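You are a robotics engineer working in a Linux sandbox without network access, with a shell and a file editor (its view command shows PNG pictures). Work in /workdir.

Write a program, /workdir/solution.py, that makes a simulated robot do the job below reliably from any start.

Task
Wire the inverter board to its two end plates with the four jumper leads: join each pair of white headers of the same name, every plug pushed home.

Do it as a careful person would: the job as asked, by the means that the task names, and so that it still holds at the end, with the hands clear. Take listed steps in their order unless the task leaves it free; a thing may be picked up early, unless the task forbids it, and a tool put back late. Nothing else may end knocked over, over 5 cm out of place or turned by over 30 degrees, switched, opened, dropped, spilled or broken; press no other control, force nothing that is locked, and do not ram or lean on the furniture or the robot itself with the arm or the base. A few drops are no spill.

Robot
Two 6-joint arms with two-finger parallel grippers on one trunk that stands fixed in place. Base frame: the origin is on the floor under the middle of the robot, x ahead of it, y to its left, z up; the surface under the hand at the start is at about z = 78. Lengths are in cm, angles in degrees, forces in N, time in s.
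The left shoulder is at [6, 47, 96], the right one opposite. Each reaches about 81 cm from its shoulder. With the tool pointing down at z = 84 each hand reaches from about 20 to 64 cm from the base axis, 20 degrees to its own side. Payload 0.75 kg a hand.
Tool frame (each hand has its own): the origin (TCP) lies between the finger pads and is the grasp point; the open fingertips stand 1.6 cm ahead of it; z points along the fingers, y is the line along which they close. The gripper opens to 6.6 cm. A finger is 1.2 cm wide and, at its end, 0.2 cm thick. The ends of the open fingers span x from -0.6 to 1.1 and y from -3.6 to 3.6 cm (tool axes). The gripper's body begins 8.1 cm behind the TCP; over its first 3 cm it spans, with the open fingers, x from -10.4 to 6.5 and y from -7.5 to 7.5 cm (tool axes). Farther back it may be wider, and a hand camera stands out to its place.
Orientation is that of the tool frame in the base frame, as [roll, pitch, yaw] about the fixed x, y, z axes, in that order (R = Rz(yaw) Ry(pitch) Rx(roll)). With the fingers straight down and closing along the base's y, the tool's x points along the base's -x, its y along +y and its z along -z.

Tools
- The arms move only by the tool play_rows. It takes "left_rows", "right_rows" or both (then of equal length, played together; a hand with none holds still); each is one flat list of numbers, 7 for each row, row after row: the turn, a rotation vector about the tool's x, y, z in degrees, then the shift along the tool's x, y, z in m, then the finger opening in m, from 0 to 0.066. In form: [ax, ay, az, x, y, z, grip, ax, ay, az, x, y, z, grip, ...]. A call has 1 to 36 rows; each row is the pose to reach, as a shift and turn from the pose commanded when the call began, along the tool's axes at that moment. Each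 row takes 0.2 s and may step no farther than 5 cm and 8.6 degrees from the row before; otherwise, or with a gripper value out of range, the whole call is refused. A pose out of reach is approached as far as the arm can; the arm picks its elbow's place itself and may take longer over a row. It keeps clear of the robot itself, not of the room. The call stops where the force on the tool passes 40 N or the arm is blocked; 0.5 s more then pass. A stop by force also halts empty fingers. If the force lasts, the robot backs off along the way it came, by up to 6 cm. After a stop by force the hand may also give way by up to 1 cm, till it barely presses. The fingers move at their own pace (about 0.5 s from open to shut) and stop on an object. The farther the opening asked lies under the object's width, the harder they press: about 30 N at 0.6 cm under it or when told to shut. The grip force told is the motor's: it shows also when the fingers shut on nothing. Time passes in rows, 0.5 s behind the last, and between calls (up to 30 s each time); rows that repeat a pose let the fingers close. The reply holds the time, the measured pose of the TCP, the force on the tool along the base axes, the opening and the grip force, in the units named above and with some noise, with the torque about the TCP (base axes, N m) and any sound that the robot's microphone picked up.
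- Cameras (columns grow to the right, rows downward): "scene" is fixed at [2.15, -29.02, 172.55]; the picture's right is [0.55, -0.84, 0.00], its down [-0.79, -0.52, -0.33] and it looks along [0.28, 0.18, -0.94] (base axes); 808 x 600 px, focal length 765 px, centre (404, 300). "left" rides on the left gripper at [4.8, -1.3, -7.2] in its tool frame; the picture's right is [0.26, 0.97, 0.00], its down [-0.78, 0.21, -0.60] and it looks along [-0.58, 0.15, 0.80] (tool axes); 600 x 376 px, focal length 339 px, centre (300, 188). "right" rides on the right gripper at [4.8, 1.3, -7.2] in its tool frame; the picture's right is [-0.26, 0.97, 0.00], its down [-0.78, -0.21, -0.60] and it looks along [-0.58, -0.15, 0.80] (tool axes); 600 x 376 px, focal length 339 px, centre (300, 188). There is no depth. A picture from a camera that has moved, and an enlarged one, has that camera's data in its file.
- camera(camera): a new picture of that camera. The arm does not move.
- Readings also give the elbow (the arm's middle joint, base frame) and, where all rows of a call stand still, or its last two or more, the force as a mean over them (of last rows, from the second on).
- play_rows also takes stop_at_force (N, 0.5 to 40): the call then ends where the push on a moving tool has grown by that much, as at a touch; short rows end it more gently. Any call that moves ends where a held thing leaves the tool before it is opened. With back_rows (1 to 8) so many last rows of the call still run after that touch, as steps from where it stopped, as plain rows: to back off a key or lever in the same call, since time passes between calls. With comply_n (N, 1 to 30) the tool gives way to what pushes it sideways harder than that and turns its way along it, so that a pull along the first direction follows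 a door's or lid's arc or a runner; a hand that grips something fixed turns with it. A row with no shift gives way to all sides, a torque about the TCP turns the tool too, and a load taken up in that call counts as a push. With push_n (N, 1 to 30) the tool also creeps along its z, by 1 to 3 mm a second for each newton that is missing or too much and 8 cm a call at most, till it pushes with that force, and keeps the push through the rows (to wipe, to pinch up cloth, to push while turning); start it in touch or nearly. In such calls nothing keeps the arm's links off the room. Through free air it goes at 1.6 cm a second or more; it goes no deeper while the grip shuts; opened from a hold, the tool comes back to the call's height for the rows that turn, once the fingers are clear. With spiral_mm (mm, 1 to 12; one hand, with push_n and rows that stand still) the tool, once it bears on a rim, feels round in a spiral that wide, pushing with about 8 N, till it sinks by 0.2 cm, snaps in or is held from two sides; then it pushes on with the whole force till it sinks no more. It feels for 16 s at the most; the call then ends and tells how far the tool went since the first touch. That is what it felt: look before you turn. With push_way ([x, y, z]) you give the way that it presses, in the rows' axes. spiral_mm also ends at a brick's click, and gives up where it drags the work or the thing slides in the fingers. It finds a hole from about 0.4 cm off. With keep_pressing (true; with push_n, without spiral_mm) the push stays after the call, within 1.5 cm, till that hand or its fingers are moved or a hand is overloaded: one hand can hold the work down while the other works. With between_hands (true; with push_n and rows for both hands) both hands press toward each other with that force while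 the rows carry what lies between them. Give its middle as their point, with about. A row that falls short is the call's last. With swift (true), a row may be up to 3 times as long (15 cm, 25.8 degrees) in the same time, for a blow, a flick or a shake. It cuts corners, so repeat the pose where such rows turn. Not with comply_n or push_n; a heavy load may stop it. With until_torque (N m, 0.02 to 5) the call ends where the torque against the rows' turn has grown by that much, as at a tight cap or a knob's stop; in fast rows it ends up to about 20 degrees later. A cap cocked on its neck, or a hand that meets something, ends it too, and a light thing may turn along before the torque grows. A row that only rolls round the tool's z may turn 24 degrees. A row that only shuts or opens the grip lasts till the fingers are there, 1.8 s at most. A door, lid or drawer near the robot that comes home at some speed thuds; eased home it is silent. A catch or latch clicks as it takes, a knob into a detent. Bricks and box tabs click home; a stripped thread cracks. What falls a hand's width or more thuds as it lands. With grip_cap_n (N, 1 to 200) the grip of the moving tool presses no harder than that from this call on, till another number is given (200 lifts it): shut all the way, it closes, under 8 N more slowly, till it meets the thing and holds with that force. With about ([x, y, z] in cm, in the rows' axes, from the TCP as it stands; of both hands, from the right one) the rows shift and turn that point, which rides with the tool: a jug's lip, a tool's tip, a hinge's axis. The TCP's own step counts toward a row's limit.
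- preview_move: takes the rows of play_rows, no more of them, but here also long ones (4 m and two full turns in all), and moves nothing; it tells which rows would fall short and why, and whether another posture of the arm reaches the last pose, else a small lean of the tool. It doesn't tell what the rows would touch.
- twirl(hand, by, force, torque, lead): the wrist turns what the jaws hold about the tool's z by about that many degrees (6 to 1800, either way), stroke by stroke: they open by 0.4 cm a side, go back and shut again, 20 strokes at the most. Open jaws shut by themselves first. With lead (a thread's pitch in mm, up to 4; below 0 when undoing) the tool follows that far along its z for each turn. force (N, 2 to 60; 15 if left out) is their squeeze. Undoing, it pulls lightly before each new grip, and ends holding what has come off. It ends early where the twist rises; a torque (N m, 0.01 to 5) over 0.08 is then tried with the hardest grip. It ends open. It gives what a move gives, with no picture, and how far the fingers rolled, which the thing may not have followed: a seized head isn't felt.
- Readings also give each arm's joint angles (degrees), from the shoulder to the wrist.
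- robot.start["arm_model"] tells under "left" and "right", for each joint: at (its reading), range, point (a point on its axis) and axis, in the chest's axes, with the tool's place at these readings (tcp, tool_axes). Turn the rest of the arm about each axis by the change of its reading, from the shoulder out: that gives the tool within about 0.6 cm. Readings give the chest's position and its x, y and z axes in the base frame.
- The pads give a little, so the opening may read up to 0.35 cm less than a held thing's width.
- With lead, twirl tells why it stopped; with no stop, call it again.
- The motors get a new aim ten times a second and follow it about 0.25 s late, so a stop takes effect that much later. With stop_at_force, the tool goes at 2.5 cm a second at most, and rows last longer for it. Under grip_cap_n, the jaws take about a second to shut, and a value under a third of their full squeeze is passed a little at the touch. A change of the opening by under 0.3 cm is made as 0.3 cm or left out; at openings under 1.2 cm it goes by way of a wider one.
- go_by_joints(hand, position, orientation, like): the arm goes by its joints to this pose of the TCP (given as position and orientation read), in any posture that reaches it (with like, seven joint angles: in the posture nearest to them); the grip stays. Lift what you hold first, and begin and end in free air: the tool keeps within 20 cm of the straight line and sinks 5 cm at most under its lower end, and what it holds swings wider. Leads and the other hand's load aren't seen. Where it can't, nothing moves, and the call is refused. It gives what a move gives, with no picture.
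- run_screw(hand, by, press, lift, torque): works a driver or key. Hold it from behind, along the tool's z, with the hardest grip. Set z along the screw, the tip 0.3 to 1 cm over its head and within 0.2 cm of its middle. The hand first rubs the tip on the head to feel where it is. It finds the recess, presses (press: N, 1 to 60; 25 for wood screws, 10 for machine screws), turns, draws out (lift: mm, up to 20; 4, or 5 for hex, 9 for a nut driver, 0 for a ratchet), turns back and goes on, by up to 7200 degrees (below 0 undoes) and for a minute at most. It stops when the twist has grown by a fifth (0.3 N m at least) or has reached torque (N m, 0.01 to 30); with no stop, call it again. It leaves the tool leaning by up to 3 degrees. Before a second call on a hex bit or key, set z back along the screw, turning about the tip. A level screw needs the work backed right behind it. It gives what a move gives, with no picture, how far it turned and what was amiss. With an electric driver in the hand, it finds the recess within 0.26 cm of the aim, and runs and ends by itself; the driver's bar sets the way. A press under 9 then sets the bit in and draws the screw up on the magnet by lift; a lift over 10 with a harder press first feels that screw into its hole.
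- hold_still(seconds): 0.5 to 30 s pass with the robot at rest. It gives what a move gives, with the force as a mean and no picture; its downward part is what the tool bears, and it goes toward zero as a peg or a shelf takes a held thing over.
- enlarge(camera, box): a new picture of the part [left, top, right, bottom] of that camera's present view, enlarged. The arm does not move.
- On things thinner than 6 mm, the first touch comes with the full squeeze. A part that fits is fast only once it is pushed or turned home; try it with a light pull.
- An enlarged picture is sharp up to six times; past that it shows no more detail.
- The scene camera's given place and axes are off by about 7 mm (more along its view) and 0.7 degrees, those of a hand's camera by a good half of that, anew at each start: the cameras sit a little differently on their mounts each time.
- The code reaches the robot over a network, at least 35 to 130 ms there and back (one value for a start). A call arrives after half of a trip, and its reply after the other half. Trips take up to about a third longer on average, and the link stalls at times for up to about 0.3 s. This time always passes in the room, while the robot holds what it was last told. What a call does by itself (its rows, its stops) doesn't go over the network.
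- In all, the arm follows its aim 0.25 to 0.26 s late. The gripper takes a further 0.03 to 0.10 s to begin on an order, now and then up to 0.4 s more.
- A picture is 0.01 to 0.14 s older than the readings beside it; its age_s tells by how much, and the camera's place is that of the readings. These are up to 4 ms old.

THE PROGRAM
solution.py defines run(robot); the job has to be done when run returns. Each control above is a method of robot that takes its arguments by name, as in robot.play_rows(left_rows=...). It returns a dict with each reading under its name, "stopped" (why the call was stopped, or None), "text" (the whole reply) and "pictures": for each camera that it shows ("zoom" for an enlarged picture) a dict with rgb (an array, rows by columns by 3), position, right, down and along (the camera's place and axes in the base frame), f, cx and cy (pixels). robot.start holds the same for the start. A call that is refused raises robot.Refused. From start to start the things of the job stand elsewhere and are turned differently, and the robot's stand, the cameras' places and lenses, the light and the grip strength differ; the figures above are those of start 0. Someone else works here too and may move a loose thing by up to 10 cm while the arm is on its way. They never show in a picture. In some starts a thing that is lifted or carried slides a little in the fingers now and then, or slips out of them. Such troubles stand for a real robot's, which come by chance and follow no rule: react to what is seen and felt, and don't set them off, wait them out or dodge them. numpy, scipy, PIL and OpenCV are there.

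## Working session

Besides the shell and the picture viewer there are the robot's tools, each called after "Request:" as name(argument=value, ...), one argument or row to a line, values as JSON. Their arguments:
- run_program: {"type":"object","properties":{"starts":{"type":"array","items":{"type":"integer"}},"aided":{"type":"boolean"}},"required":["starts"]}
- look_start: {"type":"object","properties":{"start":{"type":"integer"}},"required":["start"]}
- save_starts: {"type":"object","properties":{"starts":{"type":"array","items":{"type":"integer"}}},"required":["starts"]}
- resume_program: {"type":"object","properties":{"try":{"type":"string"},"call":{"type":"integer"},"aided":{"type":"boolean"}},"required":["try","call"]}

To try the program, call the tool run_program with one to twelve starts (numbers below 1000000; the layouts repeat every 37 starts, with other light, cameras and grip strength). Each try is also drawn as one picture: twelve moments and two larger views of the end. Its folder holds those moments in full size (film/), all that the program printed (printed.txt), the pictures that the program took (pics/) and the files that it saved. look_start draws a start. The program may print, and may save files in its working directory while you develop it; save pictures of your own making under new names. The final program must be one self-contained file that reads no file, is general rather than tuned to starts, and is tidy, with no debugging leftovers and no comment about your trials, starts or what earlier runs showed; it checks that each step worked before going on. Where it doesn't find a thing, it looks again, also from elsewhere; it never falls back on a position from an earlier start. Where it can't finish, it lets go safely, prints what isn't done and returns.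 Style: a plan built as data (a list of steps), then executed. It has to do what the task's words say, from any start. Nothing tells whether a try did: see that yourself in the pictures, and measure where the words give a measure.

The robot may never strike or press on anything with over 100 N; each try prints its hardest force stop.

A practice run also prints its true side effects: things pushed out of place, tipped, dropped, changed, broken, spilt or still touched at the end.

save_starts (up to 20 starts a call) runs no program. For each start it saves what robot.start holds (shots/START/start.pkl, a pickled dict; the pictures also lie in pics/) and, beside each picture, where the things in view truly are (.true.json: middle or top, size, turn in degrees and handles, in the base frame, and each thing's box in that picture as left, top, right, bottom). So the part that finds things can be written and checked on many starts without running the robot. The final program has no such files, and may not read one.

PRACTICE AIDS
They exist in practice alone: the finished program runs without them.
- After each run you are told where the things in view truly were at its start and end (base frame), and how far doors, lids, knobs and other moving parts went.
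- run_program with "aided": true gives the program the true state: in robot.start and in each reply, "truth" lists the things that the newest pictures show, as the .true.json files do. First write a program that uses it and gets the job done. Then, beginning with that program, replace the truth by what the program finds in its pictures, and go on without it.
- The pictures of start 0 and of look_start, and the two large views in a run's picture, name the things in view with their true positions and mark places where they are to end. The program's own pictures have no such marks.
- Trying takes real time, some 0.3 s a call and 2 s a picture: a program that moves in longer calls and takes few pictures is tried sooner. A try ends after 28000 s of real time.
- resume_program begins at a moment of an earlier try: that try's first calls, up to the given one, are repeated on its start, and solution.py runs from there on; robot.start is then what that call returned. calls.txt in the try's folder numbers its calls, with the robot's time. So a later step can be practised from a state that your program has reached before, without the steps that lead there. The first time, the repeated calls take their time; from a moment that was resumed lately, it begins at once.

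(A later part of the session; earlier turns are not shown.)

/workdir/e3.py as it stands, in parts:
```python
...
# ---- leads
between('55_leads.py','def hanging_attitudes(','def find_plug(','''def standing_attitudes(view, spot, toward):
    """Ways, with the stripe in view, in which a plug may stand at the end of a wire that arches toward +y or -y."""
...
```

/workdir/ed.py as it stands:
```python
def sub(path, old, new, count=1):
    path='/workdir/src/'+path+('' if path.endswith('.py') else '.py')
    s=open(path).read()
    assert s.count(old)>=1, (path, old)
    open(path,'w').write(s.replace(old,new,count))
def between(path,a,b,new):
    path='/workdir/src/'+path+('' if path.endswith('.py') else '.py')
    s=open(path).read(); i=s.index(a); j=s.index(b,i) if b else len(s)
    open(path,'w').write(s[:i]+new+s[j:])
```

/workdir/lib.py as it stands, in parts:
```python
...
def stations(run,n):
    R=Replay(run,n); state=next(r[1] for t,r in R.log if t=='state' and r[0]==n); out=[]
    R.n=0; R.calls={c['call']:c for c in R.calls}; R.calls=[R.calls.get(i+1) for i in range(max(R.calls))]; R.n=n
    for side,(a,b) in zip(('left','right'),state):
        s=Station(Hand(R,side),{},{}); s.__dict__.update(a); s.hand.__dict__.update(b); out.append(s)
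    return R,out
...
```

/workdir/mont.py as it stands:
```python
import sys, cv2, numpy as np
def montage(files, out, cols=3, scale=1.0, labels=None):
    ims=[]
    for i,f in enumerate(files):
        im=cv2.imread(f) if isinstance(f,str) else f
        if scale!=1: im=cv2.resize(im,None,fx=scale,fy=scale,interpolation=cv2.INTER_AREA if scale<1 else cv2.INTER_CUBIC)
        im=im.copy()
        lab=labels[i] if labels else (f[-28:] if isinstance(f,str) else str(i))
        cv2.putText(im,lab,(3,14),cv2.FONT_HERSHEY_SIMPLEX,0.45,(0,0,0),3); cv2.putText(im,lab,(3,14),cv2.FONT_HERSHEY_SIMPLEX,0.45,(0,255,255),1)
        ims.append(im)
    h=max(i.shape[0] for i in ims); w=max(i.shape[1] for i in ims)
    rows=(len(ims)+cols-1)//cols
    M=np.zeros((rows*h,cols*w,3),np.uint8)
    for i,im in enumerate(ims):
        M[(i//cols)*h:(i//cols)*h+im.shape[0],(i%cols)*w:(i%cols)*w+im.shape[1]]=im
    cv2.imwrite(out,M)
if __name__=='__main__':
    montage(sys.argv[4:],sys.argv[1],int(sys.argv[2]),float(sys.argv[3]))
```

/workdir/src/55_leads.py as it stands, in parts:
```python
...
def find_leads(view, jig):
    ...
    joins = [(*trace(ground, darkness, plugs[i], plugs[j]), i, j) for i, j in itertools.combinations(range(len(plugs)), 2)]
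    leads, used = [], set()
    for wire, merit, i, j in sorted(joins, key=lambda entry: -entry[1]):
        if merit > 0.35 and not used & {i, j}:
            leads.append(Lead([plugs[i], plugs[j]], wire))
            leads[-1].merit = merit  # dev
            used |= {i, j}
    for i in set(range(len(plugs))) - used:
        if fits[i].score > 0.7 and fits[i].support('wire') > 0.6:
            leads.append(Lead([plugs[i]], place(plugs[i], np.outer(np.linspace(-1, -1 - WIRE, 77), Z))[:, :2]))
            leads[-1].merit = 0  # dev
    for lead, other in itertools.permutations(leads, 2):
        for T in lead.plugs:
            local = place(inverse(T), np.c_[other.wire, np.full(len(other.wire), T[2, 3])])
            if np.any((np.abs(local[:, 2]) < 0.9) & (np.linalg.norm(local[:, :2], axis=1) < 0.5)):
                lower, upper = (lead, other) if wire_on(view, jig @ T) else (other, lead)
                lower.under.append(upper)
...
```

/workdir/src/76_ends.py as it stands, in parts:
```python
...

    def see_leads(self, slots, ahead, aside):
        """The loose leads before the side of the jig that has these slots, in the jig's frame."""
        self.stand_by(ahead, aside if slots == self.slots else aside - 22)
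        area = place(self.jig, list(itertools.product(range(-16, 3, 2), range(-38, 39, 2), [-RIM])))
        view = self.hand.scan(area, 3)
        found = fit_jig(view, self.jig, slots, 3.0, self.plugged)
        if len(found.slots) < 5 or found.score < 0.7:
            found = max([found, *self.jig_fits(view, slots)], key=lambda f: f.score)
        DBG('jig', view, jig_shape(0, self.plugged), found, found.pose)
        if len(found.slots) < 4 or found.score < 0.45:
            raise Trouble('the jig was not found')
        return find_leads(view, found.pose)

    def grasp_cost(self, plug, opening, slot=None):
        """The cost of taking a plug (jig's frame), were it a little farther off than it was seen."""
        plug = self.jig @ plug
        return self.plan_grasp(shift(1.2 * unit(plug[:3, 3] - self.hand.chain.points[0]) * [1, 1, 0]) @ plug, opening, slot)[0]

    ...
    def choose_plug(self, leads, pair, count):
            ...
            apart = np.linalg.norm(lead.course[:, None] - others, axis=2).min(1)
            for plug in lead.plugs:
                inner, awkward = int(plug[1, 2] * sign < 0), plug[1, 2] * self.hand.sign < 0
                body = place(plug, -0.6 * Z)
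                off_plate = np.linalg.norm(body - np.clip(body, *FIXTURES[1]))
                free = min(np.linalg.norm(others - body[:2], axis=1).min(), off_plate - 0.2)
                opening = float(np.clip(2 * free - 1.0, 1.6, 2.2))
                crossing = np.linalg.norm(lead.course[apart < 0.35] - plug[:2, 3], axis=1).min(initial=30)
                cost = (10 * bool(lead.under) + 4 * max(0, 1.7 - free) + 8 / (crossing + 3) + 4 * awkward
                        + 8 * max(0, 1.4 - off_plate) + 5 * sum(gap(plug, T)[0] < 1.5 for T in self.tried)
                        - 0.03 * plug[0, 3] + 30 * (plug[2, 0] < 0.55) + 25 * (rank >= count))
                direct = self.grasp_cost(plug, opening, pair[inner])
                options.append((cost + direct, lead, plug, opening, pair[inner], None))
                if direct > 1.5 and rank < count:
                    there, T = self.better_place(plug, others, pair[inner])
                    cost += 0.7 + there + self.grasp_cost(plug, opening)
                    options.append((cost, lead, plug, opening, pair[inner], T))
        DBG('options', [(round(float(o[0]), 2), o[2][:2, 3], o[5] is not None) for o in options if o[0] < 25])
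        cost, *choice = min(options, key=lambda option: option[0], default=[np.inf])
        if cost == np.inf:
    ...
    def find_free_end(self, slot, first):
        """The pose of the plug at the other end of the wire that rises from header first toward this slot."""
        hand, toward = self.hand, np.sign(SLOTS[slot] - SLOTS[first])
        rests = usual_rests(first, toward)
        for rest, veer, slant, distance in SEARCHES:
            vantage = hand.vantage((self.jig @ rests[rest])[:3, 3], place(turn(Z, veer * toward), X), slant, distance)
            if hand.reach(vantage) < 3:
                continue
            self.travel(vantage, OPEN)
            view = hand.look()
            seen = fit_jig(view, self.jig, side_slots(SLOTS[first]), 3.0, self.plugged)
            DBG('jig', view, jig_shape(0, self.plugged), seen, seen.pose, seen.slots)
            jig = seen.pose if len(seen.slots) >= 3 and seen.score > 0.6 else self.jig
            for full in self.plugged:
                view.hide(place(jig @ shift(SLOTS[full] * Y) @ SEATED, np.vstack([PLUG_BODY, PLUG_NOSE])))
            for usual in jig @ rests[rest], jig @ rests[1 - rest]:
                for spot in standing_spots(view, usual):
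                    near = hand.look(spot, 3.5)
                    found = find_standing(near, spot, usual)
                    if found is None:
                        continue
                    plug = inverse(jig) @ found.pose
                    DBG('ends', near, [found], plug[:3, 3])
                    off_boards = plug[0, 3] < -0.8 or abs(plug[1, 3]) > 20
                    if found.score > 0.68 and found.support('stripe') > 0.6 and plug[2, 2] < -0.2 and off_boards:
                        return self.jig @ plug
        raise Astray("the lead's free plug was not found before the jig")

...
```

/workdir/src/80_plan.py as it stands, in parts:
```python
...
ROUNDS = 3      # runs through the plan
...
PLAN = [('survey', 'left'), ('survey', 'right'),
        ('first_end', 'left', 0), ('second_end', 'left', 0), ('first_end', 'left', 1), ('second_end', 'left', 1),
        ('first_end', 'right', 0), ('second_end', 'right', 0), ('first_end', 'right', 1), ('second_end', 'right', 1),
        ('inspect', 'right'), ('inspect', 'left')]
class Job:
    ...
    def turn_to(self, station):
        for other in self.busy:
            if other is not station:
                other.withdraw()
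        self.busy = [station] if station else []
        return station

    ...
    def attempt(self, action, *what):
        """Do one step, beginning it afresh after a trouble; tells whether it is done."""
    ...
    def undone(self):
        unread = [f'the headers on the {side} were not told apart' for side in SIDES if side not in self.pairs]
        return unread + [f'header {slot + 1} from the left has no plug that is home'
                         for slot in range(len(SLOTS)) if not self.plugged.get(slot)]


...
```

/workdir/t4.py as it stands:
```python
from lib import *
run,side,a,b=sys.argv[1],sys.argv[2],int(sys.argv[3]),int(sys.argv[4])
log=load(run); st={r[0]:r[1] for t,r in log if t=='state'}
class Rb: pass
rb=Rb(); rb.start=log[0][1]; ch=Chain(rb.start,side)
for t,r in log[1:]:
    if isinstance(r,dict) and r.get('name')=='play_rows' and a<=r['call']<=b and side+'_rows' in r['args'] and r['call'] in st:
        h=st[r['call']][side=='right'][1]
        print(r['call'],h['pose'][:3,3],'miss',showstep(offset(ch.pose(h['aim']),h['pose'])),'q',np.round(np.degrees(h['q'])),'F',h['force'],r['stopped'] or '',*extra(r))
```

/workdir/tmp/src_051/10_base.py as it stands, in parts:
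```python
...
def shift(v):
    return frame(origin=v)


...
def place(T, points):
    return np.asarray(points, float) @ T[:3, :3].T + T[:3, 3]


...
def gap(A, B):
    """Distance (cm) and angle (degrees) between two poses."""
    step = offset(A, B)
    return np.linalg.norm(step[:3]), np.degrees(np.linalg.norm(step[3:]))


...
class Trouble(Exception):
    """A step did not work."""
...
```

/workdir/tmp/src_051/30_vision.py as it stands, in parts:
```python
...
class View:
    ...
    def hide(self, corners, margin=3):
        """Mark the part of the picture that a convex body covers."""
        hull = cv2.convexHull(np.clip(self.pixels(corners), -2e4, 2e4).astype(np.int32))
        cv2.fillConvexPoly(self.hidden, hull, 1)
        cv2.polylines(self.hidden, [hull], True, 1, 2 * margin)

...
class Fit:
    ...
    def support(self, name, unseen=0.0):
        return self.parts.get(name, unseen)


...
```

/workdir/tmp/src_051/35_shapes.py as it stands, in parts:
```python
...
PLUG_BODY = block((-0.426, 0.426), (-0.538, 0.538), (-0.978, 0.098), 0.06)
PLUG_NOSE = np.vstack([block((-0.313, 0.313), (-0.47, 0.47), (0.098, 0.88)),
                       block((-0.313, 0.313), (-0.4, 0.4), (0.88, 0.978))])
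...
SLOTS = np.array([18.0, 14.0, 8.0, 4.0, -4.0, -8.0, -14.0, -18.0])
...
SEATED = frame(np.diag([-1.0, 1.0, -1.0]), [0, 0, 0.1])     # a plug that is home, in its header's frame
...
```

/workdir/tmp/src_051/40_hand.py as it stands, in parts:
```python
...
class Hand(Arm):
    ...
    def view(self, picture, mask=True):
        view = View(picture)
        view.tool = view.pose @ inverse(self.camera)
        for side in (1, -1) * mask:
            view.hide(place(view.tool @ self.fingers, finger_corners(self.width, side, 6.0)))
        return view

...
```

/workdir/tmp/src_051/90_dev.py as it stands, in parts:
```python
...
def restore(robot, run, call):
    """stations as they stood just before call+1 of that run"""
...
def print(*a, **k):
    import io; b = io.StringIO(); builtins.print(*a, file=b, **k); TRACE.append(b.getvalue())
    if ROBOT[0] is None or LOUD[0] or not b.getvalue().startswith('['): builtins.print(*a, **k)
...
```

```bash
cd /workdir; cut -c1-220 runs/053_start61/trace.txt | grep -v "tip\|seat\|mating" | head -90; cd runs/053_start61 && ls dbg*leads*; python3 ../../mont.py /workdir/tmp/m.png 2 0.7 dbg_*_leads.jpg
```

```text
[406] jig 0.86 [40.97 -5.77 80.83  1.21 -0.32  4.4 ]
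[406] leads 3 [(array([-12.,  12.]), 2, 0.79, 0)]
[406] options [(11.75, array([-7.88,  2.06]), False), (10.97, array([-16.88,  20.91]), False)]
[406] grasp 0.15 42 0
[408] plug 0.76 [ 0.44  2.13 -0.04 -3.87 -5.22 -1.89]
[408] grasp -0.8 42 0
[410] plug 0.88 [-0.21 -0.04  0.01  0.57  0.28 -0.48]
[413] plug 0.88 [-0.01 -0.06  0.    0.18  0.02  0.17]
[413] landed [ 0.44  0.19 -0.5 ]
[415] plug 0.88 [-0.01  0.01 -0.02 -0.01  0.03 -0.02]
[415] landed [ 0.46  0.22 -0.47]
[417] plug 0.87 [-0.    0.    0.    0.01 -0.01 -0.01]
[417] landed [ 0.45  0.21 -0.48]
[419] plug 0.88 [0.01 0.01 0.03 0.03 0.08 0.02]
[419] landed [ 0.44  0.2  -0.51]
first_end ('left', 1): the fingers do not get round the plug
[419] TROUBLE the fingers do not get round the plug
[436] jig 0.99 [38.63 -5.42 81.47  4.44 -0.4  -0.28]
[436] leads 3 []
[436] options []
first_end ('left', 1): no loose lead was found within reach
[436] TROUBLE no loose lead was found within reach
[446] jig 0.93 [40.41 -6.47 80.87  1.07 -0.31  4.33]
[446] leads 2 []
[446] options []
first_end ('left', 1): no loose lead was found within reach
[446] TROUBLE no loose lead was found within reach
[451] face 0.97 [38.28 -6.52 80.75  3.99  0.73 -0.03]
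[461] jig 0.80 [41.91 -6.3  80.91  0.74 -0.11  4.46]
[461] leads 2 [(array([-12.,  12.]), 2, 0.72, 0)]
[461] options [(11.74, array([-7.82,  2.14]), False), (15.93, array([-16.73,  21.27]), False)]
[461] grasp 2.46 38 0
[463] plug 0.88 [ 0.22 -0.02 -0.4  -0.53 -0.27 -2.4 ]
[463] grasp 2.67 42 0
first_end ('left', 1): the left hand cannot reach [29.5 -2.2 82.5]
[463] TROUBLE the left hand cannot reach [29.5 -2.2 82.5]
[481] jig 0.98 [38.11 -5.25 79.67  4.58  0.57  0.35]
[481] leads 1 [(array([-12.,  11.]), 1, 0.0, 0)]
[481] options [(2.25, array([-7.81,  1.82]), False), (1.98, array([-7.81,  1.82]), True)]
[481] grasp 0.0 15 0
[483] plug 0.91 [-1.04  0.44  0.1  -0.31 -1.43  0.33]
[483] grasp -0.8 15 0
[485] plug 0.97 [-0.07  0.06  0.2  -0.31 -2.14  0.12]
[488] plug 0.95 [ 0.13 -0.01  0.1  -0.34  0.81  0.22]
[488] landed [ 0.17 -0.07 -0.13]
[489] grip 0.95 33.0
[504] jig 0.98 [38.13 -5.25 79.69  4.58  0.53  0.36]
[504] leads 0 []
[504] options []
first_end ('left', 1): no loose lead was found within reach
[504] TROUBLE no loose lead was found within reach
[512] jig 0.85 [41.5  -6.02 80.76  1.03 -0.27  4.43]
[512] leads 2 [(array([-13.,   1.]), 2, 0.71, 0)]
[512] options [(3.62, array([-16.66,  10.92]), False), (3.46, array([-16.66,  10.92]), True)]
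[512] grasp 0.0 15 0
[514] plug 0.80 [ 0.23  1.06  0.61 -0.27 -1.34 -2.28]
[514] grasp -0.8 15 0
[516] plug 0.97 [-0.12 -0.07 -0.1   0.24 -0.66  0.07]
[519] plug 0.89 [-0.04 -0.01 -0.01  0.08  0.05  0.38]
[519] landed [ 0.31  0.11 -0.18]
[521] plug 0.88 [ 0.01  0.02  0.01 -0.02  0.    0.07]
[521] landed [ 0.3   0.1  -0.19]
[523] plug 0.89 [ 0.   -0.   -0.    0.    0.02 -0.03]
[523] landed [ 0.3   0.1  -0.19]
[525] plug 0.95 [ 0.06  0.    0.01  0.25  1.57 -0.29]
[525] landed [ 0.29  0.11 -0.17]
[526] grip 0.95 33.1
[540] jig 0.84 [41.5  -6.04 80.82  0.97 -0.39  4.44]
[540] leads 2 [(array([-11.,   3.]), 2, 0.65, 0)]
[540] options [(4.79, array([-9.94, -6.95]), False), (2.98, array([-13.24,  13.56]), False), (2.59, array([-13.24,  13.56]), True)]
[540] grasp 0.0 15 0
[542] plug 0.91 [ 0.89  1.21  0.86 -0.88  2.09 -2.58]
[542] grasp -0.8 15 0
[544] plug 0.84 [-0.06  0.01 -0.09  0.27  0.52 -0.58]
[547] plug 0.90 [-0.08 -0.03 -0.03  0.17  0.52  0.34]
[547] landed [ 0.41  0.07 -0.12]
[549] plug 0.97 [ 0.02  0.01 -0.01  0.19  1.2  -0.09]
[549] landed [-0.02 -0.02  0.02]
[550] grip 0.95 33.8
[564] jig 0.84 [41.47 -6.03 80.82  0.99 -0.36  4.44]
[564] leads 2 [(array([-11.,  18.]), 2, 0.75, 0)]
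[564] options [(0.55, array([-10.18,  27.9 ]), False), (4.74, array([-10.75,   7.12]), False)]
[564] grasp 0.0 42 0
[566] plug 0.89 [ 1.06  2.34  0.59 -1.72  1.58 -2.68]
[566] grasp -0.78 42 0
[568] plug 0.94 [-0.21 -0.04 -0.18  0.64  0.54 -0.7 ]
[571] plug 0.93 [ 0.01 -0.01 -0.02 -0.03 -0.05  0.04]
[571] landed [ 0.11  0.04 -0.22]
[573] plug 0.93 [-0.01  0.04  0.   -0.01  0.09 -0.06]
[573] landed [ 0.11  0.01 -0.03]
dbg_406_leads.jpg
dbg_436_leads.jpg
dbg_446_leads.jpg
dbg_461_leads.jpg
dbg_481_leads.jpg
dbg_504_leads.jpg
dbg_512_leads.jpg
dbg_540_leads.jpg
dbg_564_leads.jpg
```

View /workdir/tmp/m.png

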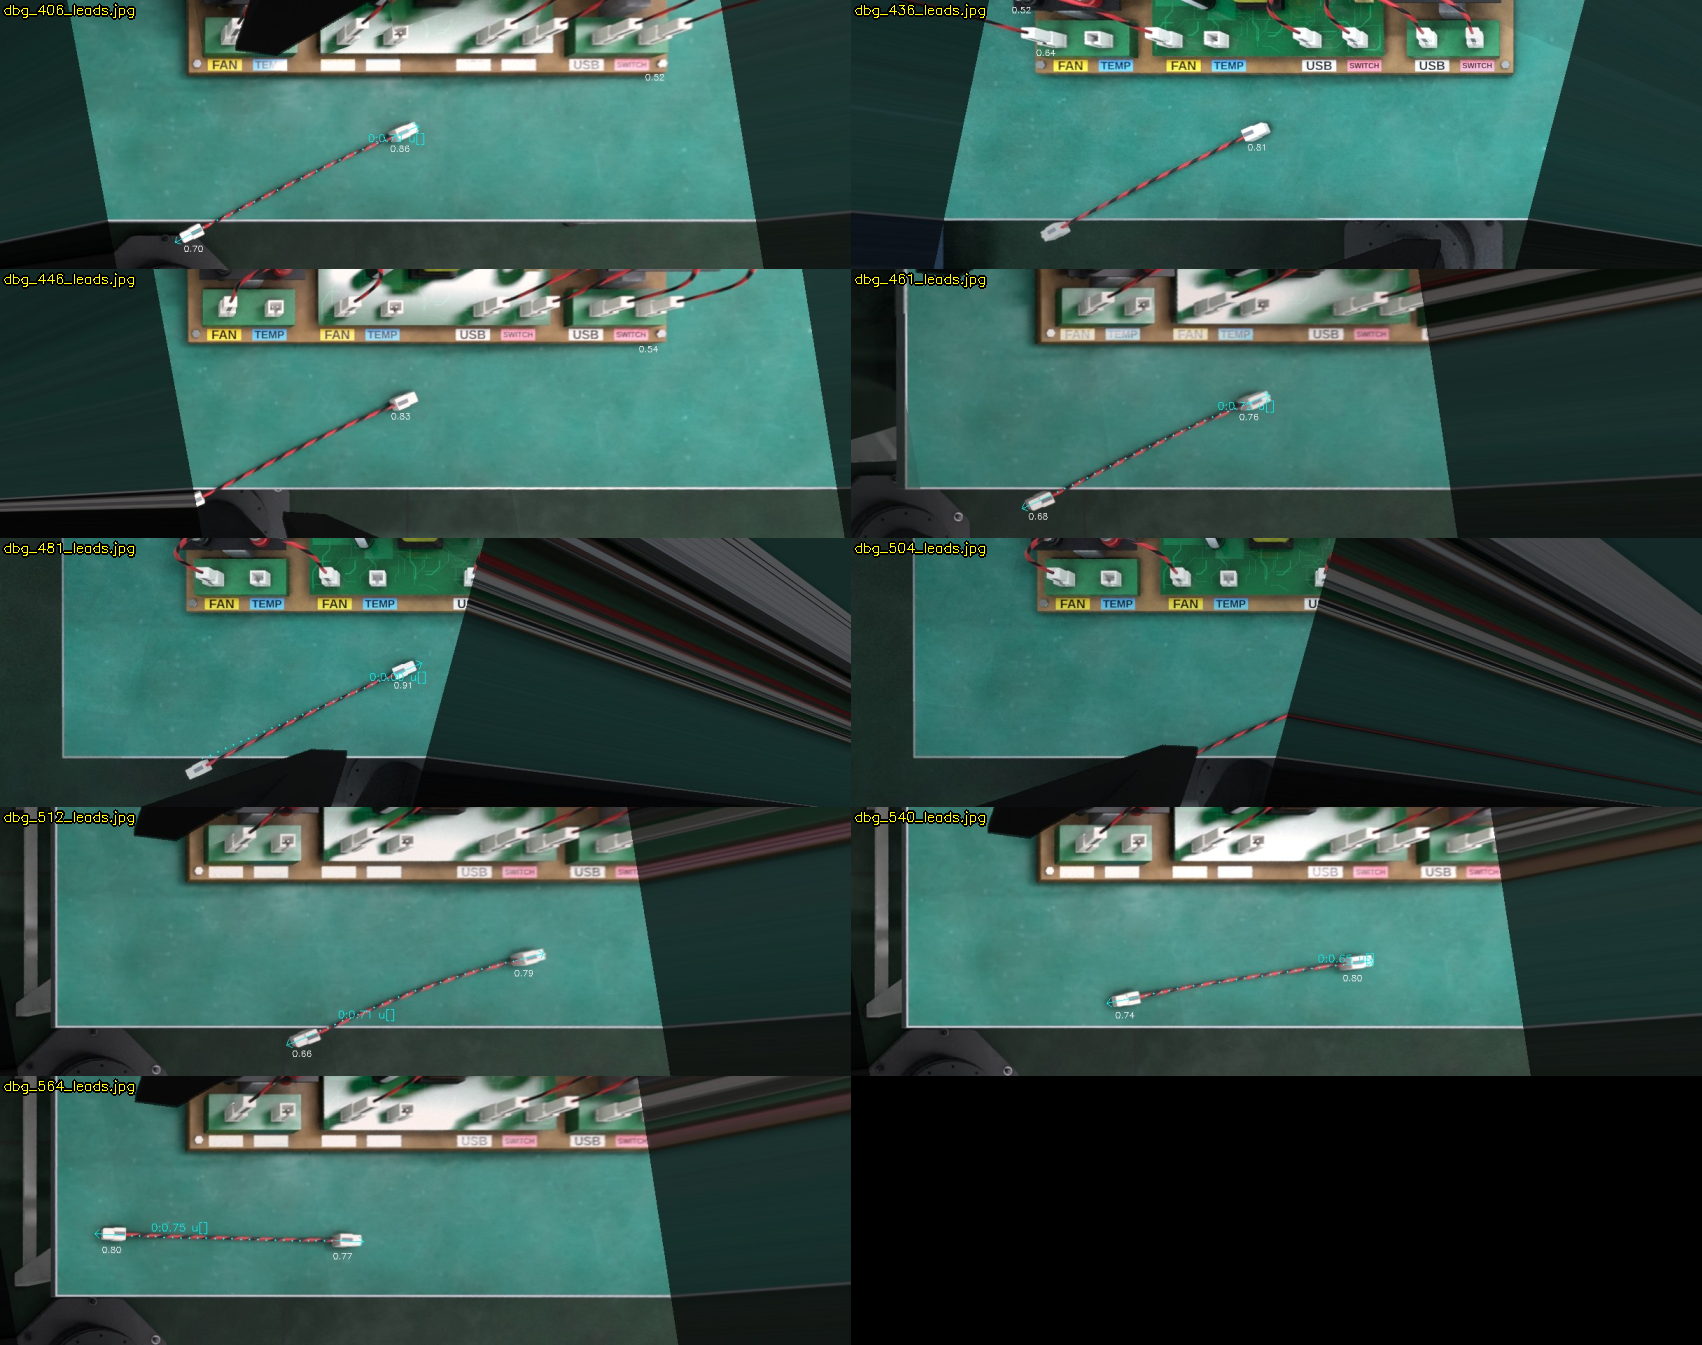

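```bash
cd /workdir && cat > tmp/e.py <<'E'
from ed import *
sub('55_leads',"if fits[i].score > 0.7 and fits[i].support('wire') > 0.6:","if fits[i].score > 0.7 and max(fits[i].support('wire'), fits[i].support('stripe')) > 0.6:")
sub('76_ends','aside if slots == self.slots else aside - 22','aside if slots == self.slots else 18')
sub('76_ends','''            raise Trouble('the jig was not found')
        return find_leads''','''            raise Trouble('the jig was not found')
        self.hide_plugged(view, found.pose)
        return find_leads''')
sub('76_ends','''            for full in self.plugged:
                view.hide(place(jig @ shift(SLOTS[full] * Y) @ SEATED, np.vstack([PLUG_BODY, PLUG_NOSE])))
''','''            self.hide_plugged(view, jig)
''')
sub('76_ends','''    def see_leads(self''','''    def hide_plugged(self, view, jig):
        """Keep the plugs that are in their headers from being taken for free ones."""
        for slot in self.plugged:
            view.hide(place(jig @ shift(SLOTS[slot] * Y) @ SEATED, np.vstack([PLUG_BODY, PLUG_NOSE])))

    def see_leads(self''')
sub('76_ends','''                cost = (10 * bool''','''                failures = sum(gap(plug, T)[0] < 1.5 for T in self.tried)
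                cost = (10 * bool''')
sub('76_ends','+ 5 * sum(gap(plug, T)[0] < 1.5 for T in self.tried)','+ 2.5 * failures')
sub('76_ends','direct = self.grasp_cost(plug, opening, pair[inner])','direct = self.grasp_cost(plug, opening, pair[inner]) + 2.5 * failures')
E
PYTHONPATH=. python3 tmp/e.py && sed -n 1,75p src/76_ends.py
cat > tmp/x1.py <<'E'
@dev
def run(robot):
    job = restore(robot, '052_start61', 398)
    job.busy = [job.stations['right']]
    for job.round in range(1, ROUNDS):
        held_up = set()
        for action, side, *number in PLAN:
            if side not in held_up and not job.attempt(action, side, *number):
                held_up.add(side)
        if not job.undone():
            break
    job.turn_to(None)
    print(job.undone())
E
./build.sh tmp/x1.py
```

```text
    # ---- the two ends of a lead

    def hide_plugged(self, view, jig):
        """Keep the plugs that are in their headers from being taken for free ones."""
        for slot in self.plugged:
            view.hide(place(jig @ shift(SLOTS[slot] * Y) @ SEATED, np.vstack([PLUG_BODY, PLUG_NOSE])))

    def see_leads(self, slots, ahead, aside):
        """The loose leads before the side of the jig that has these slots, in the jig's frame."""
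        self.stand_by(ahead, aside if slots == self.slots else 18)
        area = place(self.jig, list(itertools.product(range(-16, 3, 2), range(-38, 39, 2), [-RIM])))
        view = self.hand.scan(area, 3)
        found = fit_jig(view, self.jig, slots, 3.0, self.plugged)
        if len(found.slots) < 5 or found.score < 0.7:
            found = max([found, *self.jig_fits(view, slots)], key=lambda f: f.score)
        DBG('jig', view, jig_shape(0, self.plugged), found, found.pose)
        if len(found.slots) < 4 or found.score < 0.45:
            raise Trouble('the jig was not found')
        self.hide_plugged(view, found.pose)
        return find_leads(view, found.pose)

    def grasp_cost(self, plug, opening, slot=None):
        """The cost of taking a plug (jig's frame), were it a little farther off than it was seen."""
        plug = self.jig @ plug
        return self.plan_grasp(shift(1.2 * unit(plug[:3, 3] - self.hand.chain.points[0]) * [1, 1, 0]) @ plug, opening, slot)[0]

    def better_place(self, plug, others, slot):
        """The best place to drag a lead to by this plug, for taking it from there: cost and pose."""
        options = [(np.inf, None)]
        for veer, far in itertools.product((-24, -12, 0, 12, 24), (2, 6, 10, 14, 18)):
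            T = turn_about(place(plug, -WIRE * Z), Z, veer) @ plug @ shift(far * Z)
            if -13.5 < T[0, 3] < -4.5 and abs(T[1, 3]) < 30:
                crowded = max(0, 2.4 - np.linalg.norm(others - T[:2, 3], axis=1).min())
                options.append((self.grasp_cost(T, 2.2, slot) + 0.04 * far + abs(veer) / 40 + 3 * crowded, T))
        return min(options, key=lambda option: option[0])

    def choose_plug(self, leads, pair, count):
        """The best plug to begin with, if it can be of the count leads that lie farthest to the pair's side.

        Gives its lead, its pose, the opening that fits round it, its slot, and where it has to be dragged first,
        if at all. A lead's outer plug goes to the end plate, its inner one to the board.
        """
        sign, options = np.sign(SLOTS[pair[0]]), []
        for rank, lead in enumerate(sorted(leads, key=lambda lead: -sign * lead.wire[:, 1].mean())):
            others = np.vstack([other.course for other in leads if other is not lead] + [[[99, 99]]])
            apart = np.linalg.norm(lead.course[:, None] - others, axis=2).min(1)
            for plug in lead.plugs:
                inner, awkward = int(plug[1, 2] * sign < 0), plug[1, 2] * self.hand.sign < 0
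                body = place(plug, -0.6 * Z)
                off_plate = np.linalg.norm(body - np.clip(body, *FIXTURES[1]))
                free = min(np.linalg.norm(others - body[:2], axis=1).min(), off_plate - 0.2)
                opening = float(np.clip(2 * free - 1.0, 1.6, 2.2))
                crossing = np.linalg.norm(lead.course[apart < 0.35] - plug[:2, 3], axis=1).min(initial=30)
                failures = sum(gap(plug, T)[0] < 1.5 for T in self.tried)
                cost = (10 * bool(lead.under) + 4 * max(0, 1.7 - free) + 8 / (crossing + 3) + 4 * awkward
                        + 8 * max(0, 1.4 - off_plate) + 2.5 * failures
                        - 0.03 * plug[0, 3] + 30 * (plug[2, 0] < 0.55) + 25 * (rank >= count))
                direct = self.grasp_cost(plug, opening, pair[inner]) + 2.5 * failures
                options.append((cost + direct, lead, plug, opening, pair[inner], None))
                if direct > 1.5 and rank < count:
                    there, T = self.better_place(plug, others, pair[inner])
                    cost += 0.7 + there + self.grasp_cost(plug, opening)
                    options.append((cost, lead, plug, opening, pair[inner], T))
        DBG('options', [(round(float(o[0]), 2), o[2][:2, 3], o[5] is not None) for o in options if o[0] < 25])
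        cost, *choice = min(options, key=lambda option: option[0], default=[np.inf])
        if cost == np.inf:
            raise Trouble('no loose lead was found within reach')
        return choice

    def drag(self, plug, T):
        """Draw the lead that is held by this plug along the bench, till the plug is at T; both in the jig's frame."""
        hand = self.hand
        tool = self.jig @ T @ inverse(self.jig @ plug) @ hand.pose
        self.carry(shift(1.5 * Z) @ hand.pose)
```

Request:
resume_program(
  try="052_start61",
  call=398,
)

```text
start 61: the program ran to its end; ended at 657 s after 166 calls; force stops 0; side effects: none; picture: runs/054_start61/film.png
truly, at the start (base frame, cm): jumper lead middle [31.0, 8.9, 78.2]; white jumper plug middle [37.5, 16.9, 78.4], turned 151.0 degrees; white jumper plug middle [22.4, 3.1, 78.4], turned -66.0 degrees; jumper lead middle [29.2, -28.0, 78.2]; white jumper plug middle [26.2, -17.9, 78.4], turned -164.0 degrees; white jumper plug middle [32.1, -38.0, 78.4], turned 16.0 degrees; jumper lead middle [32.5, 3.0, 78.3]; white jumper plug middle [31.1, 13.3, 78.4], turned -165.0 degrees; white jumper plug middle [32.1, -7.4, 78.4], turned -7.0 degrees; jumper lead middle [34.9, -23.4, 78.2]; white jumper plug middle [33.6, -13.0, 78.4], turned -173.0 degrees; white jumper plug middle [36.3, -33.8, 78.4], turned 7.0 degrees; wiring chart middle [53.1, 1.5, 84.2], turned -90.0 degrees; fan plate of the leaning inverter of the left stac middle [61.4, 6.1, 79.8], turned -90.0 degrees; ink pad middle [59.0, 18.8, 78.8], turned -90.0 degrees; fan rotor of the leaning inverter of the left stac middle [62.7, 6.1, 80.4], turned to 0.0 degrees (shut 0.0, open 360.0)
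truly, at the end (base frame, cm): jumper lead middle [39.5, 4.9, 85.6]; white jumper plug middle [38.8, 10.0, 80.7], turned -90.0 degrees; white jumper plug middle [38.8, 0.0, 80.7], turned -89.0 degrees; jumper lead middle [39.5, -20.9, 85.5]; white jumper plug middle [38.8, -16.0, 80.7], turned -90.0 degrees; white jumper plug middle [38.8, -26.0, 80.7], turned -90.0 degrees; jumper lead middle [39.4, 1.1, 85.6]; white jumper plug middle [38.8, 6.0, 80.7], turned -89.0 degrees; white jumper plug middle [38.8, -4.0, 80.7], turned -90.0 degrees; jumper lead middle [39.3, -16.9, 85.6]; white jumper plug middle [38.8, -12.0, 80.7], turned -90.0 degrees; white jumper plug middle [38.8, -22.0, 80.7], turned -91.0 degrees; ink pad middle [59.0, 18.8, 78.8], turned -90.0 degrees; red rocker switch of the inverter in work middle [61.8, -33.3, 79.8], turned to -11.0 degrees (shut -11.0, open 11.0); wiring chart middle [53.1, 1.5, 84.2], turned -90.0 degrees
truly, parts that move: fan rotor of the leaning inverter of the left stac turns from 0 (shut) to 360 (open) degrees: 0 at the start, 0 to 0 on the way, 0 at the end; red rocker switch of the inverter in work turns from -11 (shut) to 11 (open) degrees: -11 at the start, -11 to -11 on the way, -11 at the end; fan rotor of the flat inverter of the left stack turns from 0 (shut) to 360 (open) degrees: 0 at the start, 0 to 0 on the way, 0 at the end
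first_end ('left', 1): the fingers do not get round the plug
```

```bash
cd /workdir && cut -c1-200 runs/054_start61/trace.txt | grep -v "tip\|mating\|plug 0" | head -70; grep -h "" runs/052_start47/trace.txt | tail -45 | cut -c1-170
```

```text
[406] jig 0.86 [40.96 -5.77 80.84  1.23 -0.3   4.41]
[406] leads 2 [(array([-12.,  12.]), 2, 0.79, 0)]
[406] options [(10.8, array([-16.88,  20.9 ]), False), (7.47, array([-16.88,  20.9 ]), True), (11.69, array([-7.88,  2.06]), False)]
[406] grasp 0.0 15 0
[410] renew 1.8 2.96 [-0.23  1.36  0.27  0.91 -1.11  1.15]
[412] grasp -0.8 15 0
[417] landed [ 0.23 -0.07 -0.21]
[419] landed [ 0.32 -0.1  -0.18]
[421] landed [ 0.35 -0.1  -0.18]
[423] landed [ 0.36 -0.08 -0.18]
first_end ('left', 1): the fingers do not get round the plug
[423] TROUBLE the fingers do not get round the plug
[440] jig 0.99 [38.5  -5.36 81.28  4.53 -0.19 -0.26]
[440] leads 2 [(array([-12.,  11.]), 1, 0.0, 0)]
[440] options [(2.02, array([-7.81,  1.69]), False), (1.98, array([-7.81,  1.69]), True)]
[440] grasp 0.0 15 0
[442] grasp -0.8 15 0
[447] landed [ 0.06 -0.04 -0.11]
[448] grip 0.95 33.4
[463] jig 0.99 [38.54 -5.38 81.32  4.44 -0.17 -0.26]
[463] leads 3 [(array([-12.,   0.]), 2, 0.77, 0)]
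[463] options [(4.87, array([-16.55,   9.52]), False), (0.68, array([-9.41, -9.33]), False)]
[463] grasp 0.16 38 0
[465] grasp -0.64 38 0
[470] landed [ 0.02 -0.13 -0.1 ]
[471] grip 0.95 32.9
[472] held 0.93 [-0.   -0.16 -0.06  0.47 -0.   -0.14]
[478] held 0.89 [-0.01 -0.01  0.    0.28 -0.07  0.14]
[479] header 0.97 [-0.29 -0.51 -0.82  2.79  1.23  0.66]
[482] header 0.95 [ 0.03 -0.1   0.12  0.04  0.69 -0.22]
[490] pushed 4 False 0.8 0.02 False
[492] pushed 9 True 0.42 0.0 False
[497] seat 0.96 [-0.03 -0.03 -0.06 -0.29  0.56 -0.08] 0.01 0.82 [ 77.84 167.44 169.31]
[505] jig 0.92 [39.86 -6.68 81.26 -0.39 -2.07  4.81] [0 1 2 3]
[506] ends [(array([35.28, 10.49, 79.48]), array([-0.36,  0.53, -0.77]), array([-0.93, -0.22,  0.28]), 0.95)] [-3.18 17.5  -1.52]
[506] grasp 0.17 48 0
[508] grasp -0.7 48 0
[513] landed [ 0.04 -0.14  0.06]
[514] grip 0.95 33.0
[515] held 0.89 [ 0.01 -0.11  0.13 -2.08  0.77 -0.63]
[518] held 0.89 [ 0.    0.   -0.   -0.03 -0.03 -0.09]
[519] header 0.89 [-0.41  0.36 -0.25 -1.1   1.05 -0.53]
[522] header 0.92 [ 0.12 -0.07 -0.02  0.3   0.34  0.13]
[535] pushed 4 False 0.67 0.24 False
[537] pushed 9 False 0.47 0.12 False
[539] pushed 14 True 0.27 0.17 False
[544] seat 0.95 [-0.07  0.1   0.    0.08  0.2   0.13] 0.01 0.81 [ 50.99 117.37 115.77]
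[550] face 0.96 [38.33 -6.53 80.82  4.01  0.41 -0.07]
[551] seat 0.96 [-0.03  0.05 -0.03 -0.19 -0.07  0.01] 0.01 0.53 [104.74 219.93 216.92]
[552] seat 0.94 [-0.02  0.04 -0.03 -0.26 -0.5  -0.13] 0.05 0.62 [ 97.6  209.28 208.22]
[553] seat 0.95 [-0.03  0.03 -0.02  0.   -0.21 -0.02] 0.01 0.61 [ 88.84 182.96 186.6 ]
[554] seat 0.94 [-0.18  0.11  0.16 -0.31 -0.56 -0.24] 0.02 0.76 [ 80.94 173.07 170.13]
[559] face 0.96 [39.44 -6.9  80.95 -0.27  0.96  4.71]
[560] seat 0.95 [-0.03 -0.01  0.01 -0.06 -0.    0.09] 0.02 0.64 [ 59.68 133.63 132.94]
[561] seat 0.95 [-0.01  0.02 -0.01 -0.04  0.1   0.03] 0.06 0.63 [ 57.15 127.19 126.07]
[562] seat 0.92 [-0.01  0.02 -0.01  0.4   0.44  0.15] 0.02 0.63 [ 52.2  114.42 114.21]
[563] seat 0.91 [-0.13  0.09  0.11 -0.29 -0.54 -0.31] 0.01 0.69 [ 66.5  148.85 142.23]
[]
[333] tip [-0.03  0.01 -0.21] [5.66 9.27 0.1 ] 0.95 38 [-9.  -7.5 14.6]
[335] tip [-0.04  0.01 -0.27] [-0.11  1.58 -0.26] 0.95 36 [ 1.2 -0.2  7.9]
[337] tip [-0.05  0.01 -0.6 ] [-0.58 -0.38  0.25] 0.93 35 [-4.2 -4.  16.5]
[337] pushed 4 False 0.4 0.8 False
[339] tip [-0.03  0.01 -0.86] [-0.48 -0.2   0.32] 0.91 35 [-10.4  -7.9  21.3]
[339] pushed 9 True 0.11 0.21 False
[344] seat 0.95 [-0.03  0.02 -0.   -0.13 -0.47 -0.02] 0.01 0.78 [ 93.83 201.3  205.23]
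[347] jig 0.93 [37.57 -7.88 81.23  1.21 -1.01 -0.24] [3 4 5 6 7]
[348] ends [(array([34.28, -8.27, 79.65]), array([-0.34,  0.59, -0.73]), array([-0.94, -0.19,  0.29]), 0.94)] [-3.31 -0.43 -1.51]
[348] grasp 0.92 41 0
[352] plug 0.90 [ 0.14 -0.19 -0.86 -0.01 -1.18  0.47]
[352] grasp 0.09 41 0
[354] plug 0.90 [-0.05  0.04  0.02  0.12  0.14 -0.12]
[357] plug 0.94 [-0.01  0.02 -0.03  0.09  0.04 -0.01]
[357] landed [-0.11 -0.07  0.07]
[358] grip 0.96 33.0
[359] held 0.92 [-0.   -0.06  0.04 -1.67  0.49 -0.5 ]
[364] held 0.71 [-0.02 -0.02  0.    1.43  0.29 -0.67]
[365] header 0.97 [-0.14  0.95 -0.01  1.06 -0.38 -0.03]
[368] header 0.95 [ 0.02 -0.03  0.   -0.09  0.35 -0.07]
[370] mating 0.70 [ 0.   -0.   -0.    0.03  0.02  0.05]
[370] tip [ 0.01 -0.04  0.48] [ 5.59  9.11 -0.96] 0.95 41 [-5.7 -7.6  4. ]
[372] mating 0.64 [ 0.01 -0.   -0.01  0.31  0.17  0.31]
[372] tip [ 0.02 -0.01 -0.11] [ 5.57  9.2  -0.93] 0.94 41 [-0.2  2.   7.3]
[374] mating 0.60 [ 0.02  0.   -0.   -0.02 -0.15  0.07]
[374] tip [-0.01  0.   -0.21] [ 5.72  8.72 -0.72] 0.95 41 [-3.1 -0.1  9.9]
[376] mating 0.58 [ 0.02 -0.   -0.   -0.12  0.16  0.53]
[376] tip [ 0.   -0.   -0.33] [-0.15 -0.06 -0.75] 0.95 41 [-5.  -8.2  8.9]
[378] mating 0.59 [ 0.02 -0.01 -0.02  0.71  1.7   0.47]
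[378] tip [ 0.02 -0.01 -0.73] [-1.15  1.21 -0.32] 0.92 39 [-6.1 -2.9 14.7]
[378] pushed 4 False 0.47 -0.06 False
[380] mating 0.58 [-0.02  0.   -0.   -0.11  0.32  0.08]
[380] tip [ 0.04 -0.   -0.88] [-0.18 -0.01  0.21] 0.89 39 [-1.8  1.3 17.8]
[380] pushed 9 True 0.28 0.57 False
[385] seat 0.95 [-0.02  0.01 -0.02 -0.   -0.08  0.09] 0.01 0.68 [ 62.53 123.23 119.47]
[390] face 0.94 [37.89 -7.52 81.6   1.29 -0.52 -0.18]
[391] seat 0.84 [ 0.05  0.06 -0.07 -0.04 -0.13 -0.15] 0.04 0.55 [ 92.52 179.87 184.28]
[392] seat 0.95 [-0.02  0.03  0.01 -0.09  0.13 -0.15] 0.03 0.55 [ 90.37 196.78 192.26]
[393] seat 0.95 [-0.02  0.03 -0.01 -0.01 -0.16 -0.05] 0.01 0.63 [118.22 239.36 243.53]
[394] seat 0.94 [-0.2   0.1   0.16 -0.25 -0.5  -0.31] 0.01 0.79 [ 98.05 206.66 206.05]
[399] face 0.94 [38.42 -8.35 80.89 -3.24  1.23  1.55]
[400] seat 0.95 [-0.15 -0.07  0.21  0.24 -0.32  0.29] 0.01 0.73 [130.47 254.47 253.97]
[401] seat 0.94 [ 0.01  0.01  0.04 -0.03 -0.17  0.05] -0.0 0.61 [128.01 253.59 254.37]
[402] seat 0.95 [0.01 0.02 0.04 0.15 0.01 0.03] 0.01 0.68 [128.26 253.93 253.58]
[403] seat 0.89 [-0.09  0.09  0.15 -0.32 -0.46 -0.27] -0.04 0.65 [146.34 254.18 253.98]
```

View /workdir/runs/052_start47/film.png

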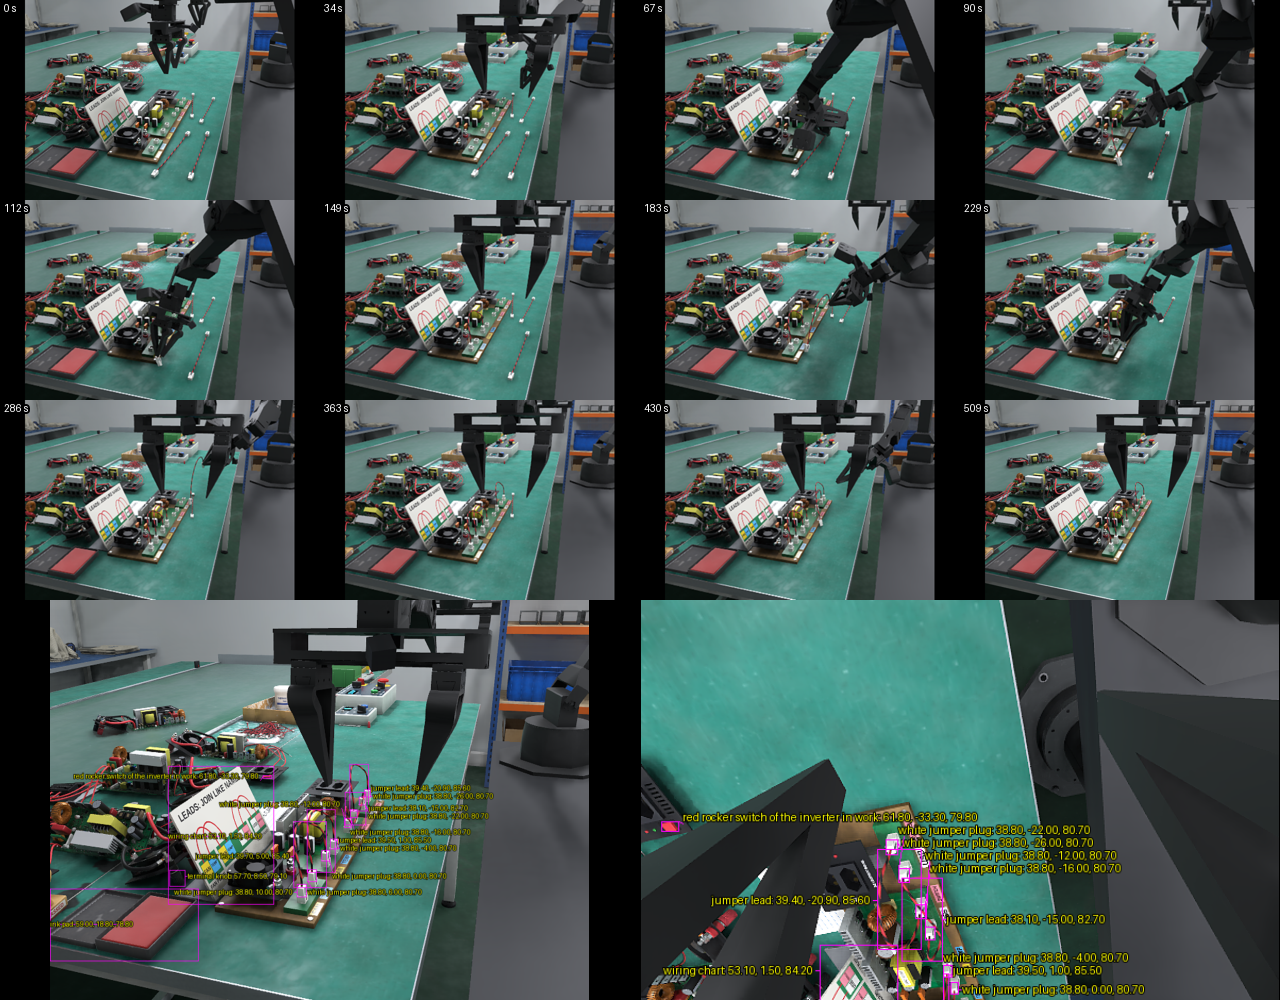

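```bash
cd /workdir/runs/052_start47 && python3 ../../mont.py /workdir/tmp/m.png 2 0.7 dbg_347_jig.jpg dbg_390_face.jpg; awk -F'[][]' '$2>=345 && $2<=364' trace.txt | cut -c1-150; cd /workdir; python3 t4.py 052_start47 right 345 366
```

```text
[347] jig 0.93 [37.57 -7.88 81.23  1.21 -1.01 -0.24] [3 4 5 6 7]
[348] ends [(array([34.28, -8.27, 79.65]), array([-0.34,  0.59, -0.73]), array([-0.94, -0.19,  0.29]), 0.94)] [-3.31 -0.43 -1.51]
[348] grasp 0.92 41 0
[352] plug 0.90 [ 0.14 -0.19 -0.86 -0.01 -1.18  0.47]
[352] grasp 0.09 41 0
[354] plug 0.90 [-0.05  0.04  0.02  0.12  0.14 -0.12]
[357] plug 0.94 [-0.01  0.02 -0.03  0.09  0.04 -0.01]
[357] landed [-0.11 -0.07  0.07]
[358] grip 0.96 33.0
[359] held 0.92 [-0.   -0.06  0.04 -1.67  0.49 -0.5 ]
[364] held 0.71 [-0.02 -0.02  0.    1.43  0.29 -0.67]
345 [ 34.08 -22.11  84.62] miss [ 0.33  0.1  -0.35 -0.14  0.19 -0.08] q [ 65.  17. 137. -93.  48. 146.] F [ 3.7  7.5 -7.7] 
346 [ 27.95 -12.15  87.24] miss [ 0.14 -0.28  0.05 -0.42 -0.76 -0.11] q [ 69.  11. 121. -44.  35.  83.] F [-4.  -8.3  1.7] 
349 [ 29.6  -11.03  92.69] miss [ 0.23  0.16  0.45  0.73 -0.52 -0.26] q [ 68.   2. 133. -99.  25. -23.] F [0.5 1.4 3.9] 
350 [ 31.01 -11.49  82.96] miss [ 0.   -0.09  0.16 -0.03 -0.19 -0.12] q [  58.   17.  133. -153.   15. -132.] F [-4.4 -6.7  2.8] 
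351 [ 31.69 -11.53  82.58] miss [-0.02 -0.15  0.15 -0.13 -0.2  -0.22] q [  57.   18.  132. -155.   14. -138.] F [-5.5 -6.1  3.5] 
353 [ 34.1  -11.3   81.94] miss [ 0.04 -0.15  0.08 -0.39 -0.07  0.13] q [  54.   21.  128. -158.   14. -137.] F [-5.3 -5.3  5. ] 
355 [ 34.46 -10.64  81.25] miss [-0.02 -0.22  0.19  0.03  0.09  0.19] q [  54.   23.  127. -162.   14. -133.] F [-6.  -5.8  4.5] 
356 [ 35.02 -10.01  80.47] miss [ 0.13 -0.23  0.14  0.08  0.17 -0.16] q [  54.   25.  125. -162.   15. -133.] F [-4.6 -7.2  6. ] 
358 [35.07 -9.99 80.46] miss [ 0.18 -0.21  0.13  0.08  0.17 -0.36] q [  54.   25.  125. -161.   15. -134.] F [-3.6 -6.5  4.4] 
360 [ 35.13 -10.16  83.13] miss [-0.06 -0.29 -0.91 -1.11  0.44 -0.1 ] q [  54.   20.  125. -150.   10. -146.] F [-0.1  1.8 -8.2] 
361 [ 33.7  -11.42  84.1 ] miss [ 0.09 -0.27 -0.74 -1.12  0.27  0.15] q [  62.   19.  128. -111.   24.  -39.] F [ 2.5  2.7 -5.3] 
362 [ 33.13 -12.25  86.21] miss [ 0.23 -0.6  -0.82 -1.6  -0.07  0.1 ] q [ 68.  18. 122. -76.  38.  59.] F [ 0.4 -1.  -8. ] 
363 [ 33.33 -13.11  87.47] miss [ 0.47 -0.9  -1.05 -2.07  0.25 -0.2 ] q [ 67.  17. 115. -56.  45. 111.] F [ 1.3  0.  -8.6] 
366 [ 34.56 -12.33  86.71] miss [ 0.35 -0.86  0.11 -0.95 -0.03 -0.79] q [ 65.  19. 114. -59.  42. 115.] F [ -4.2 -10.    2.7] 
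```

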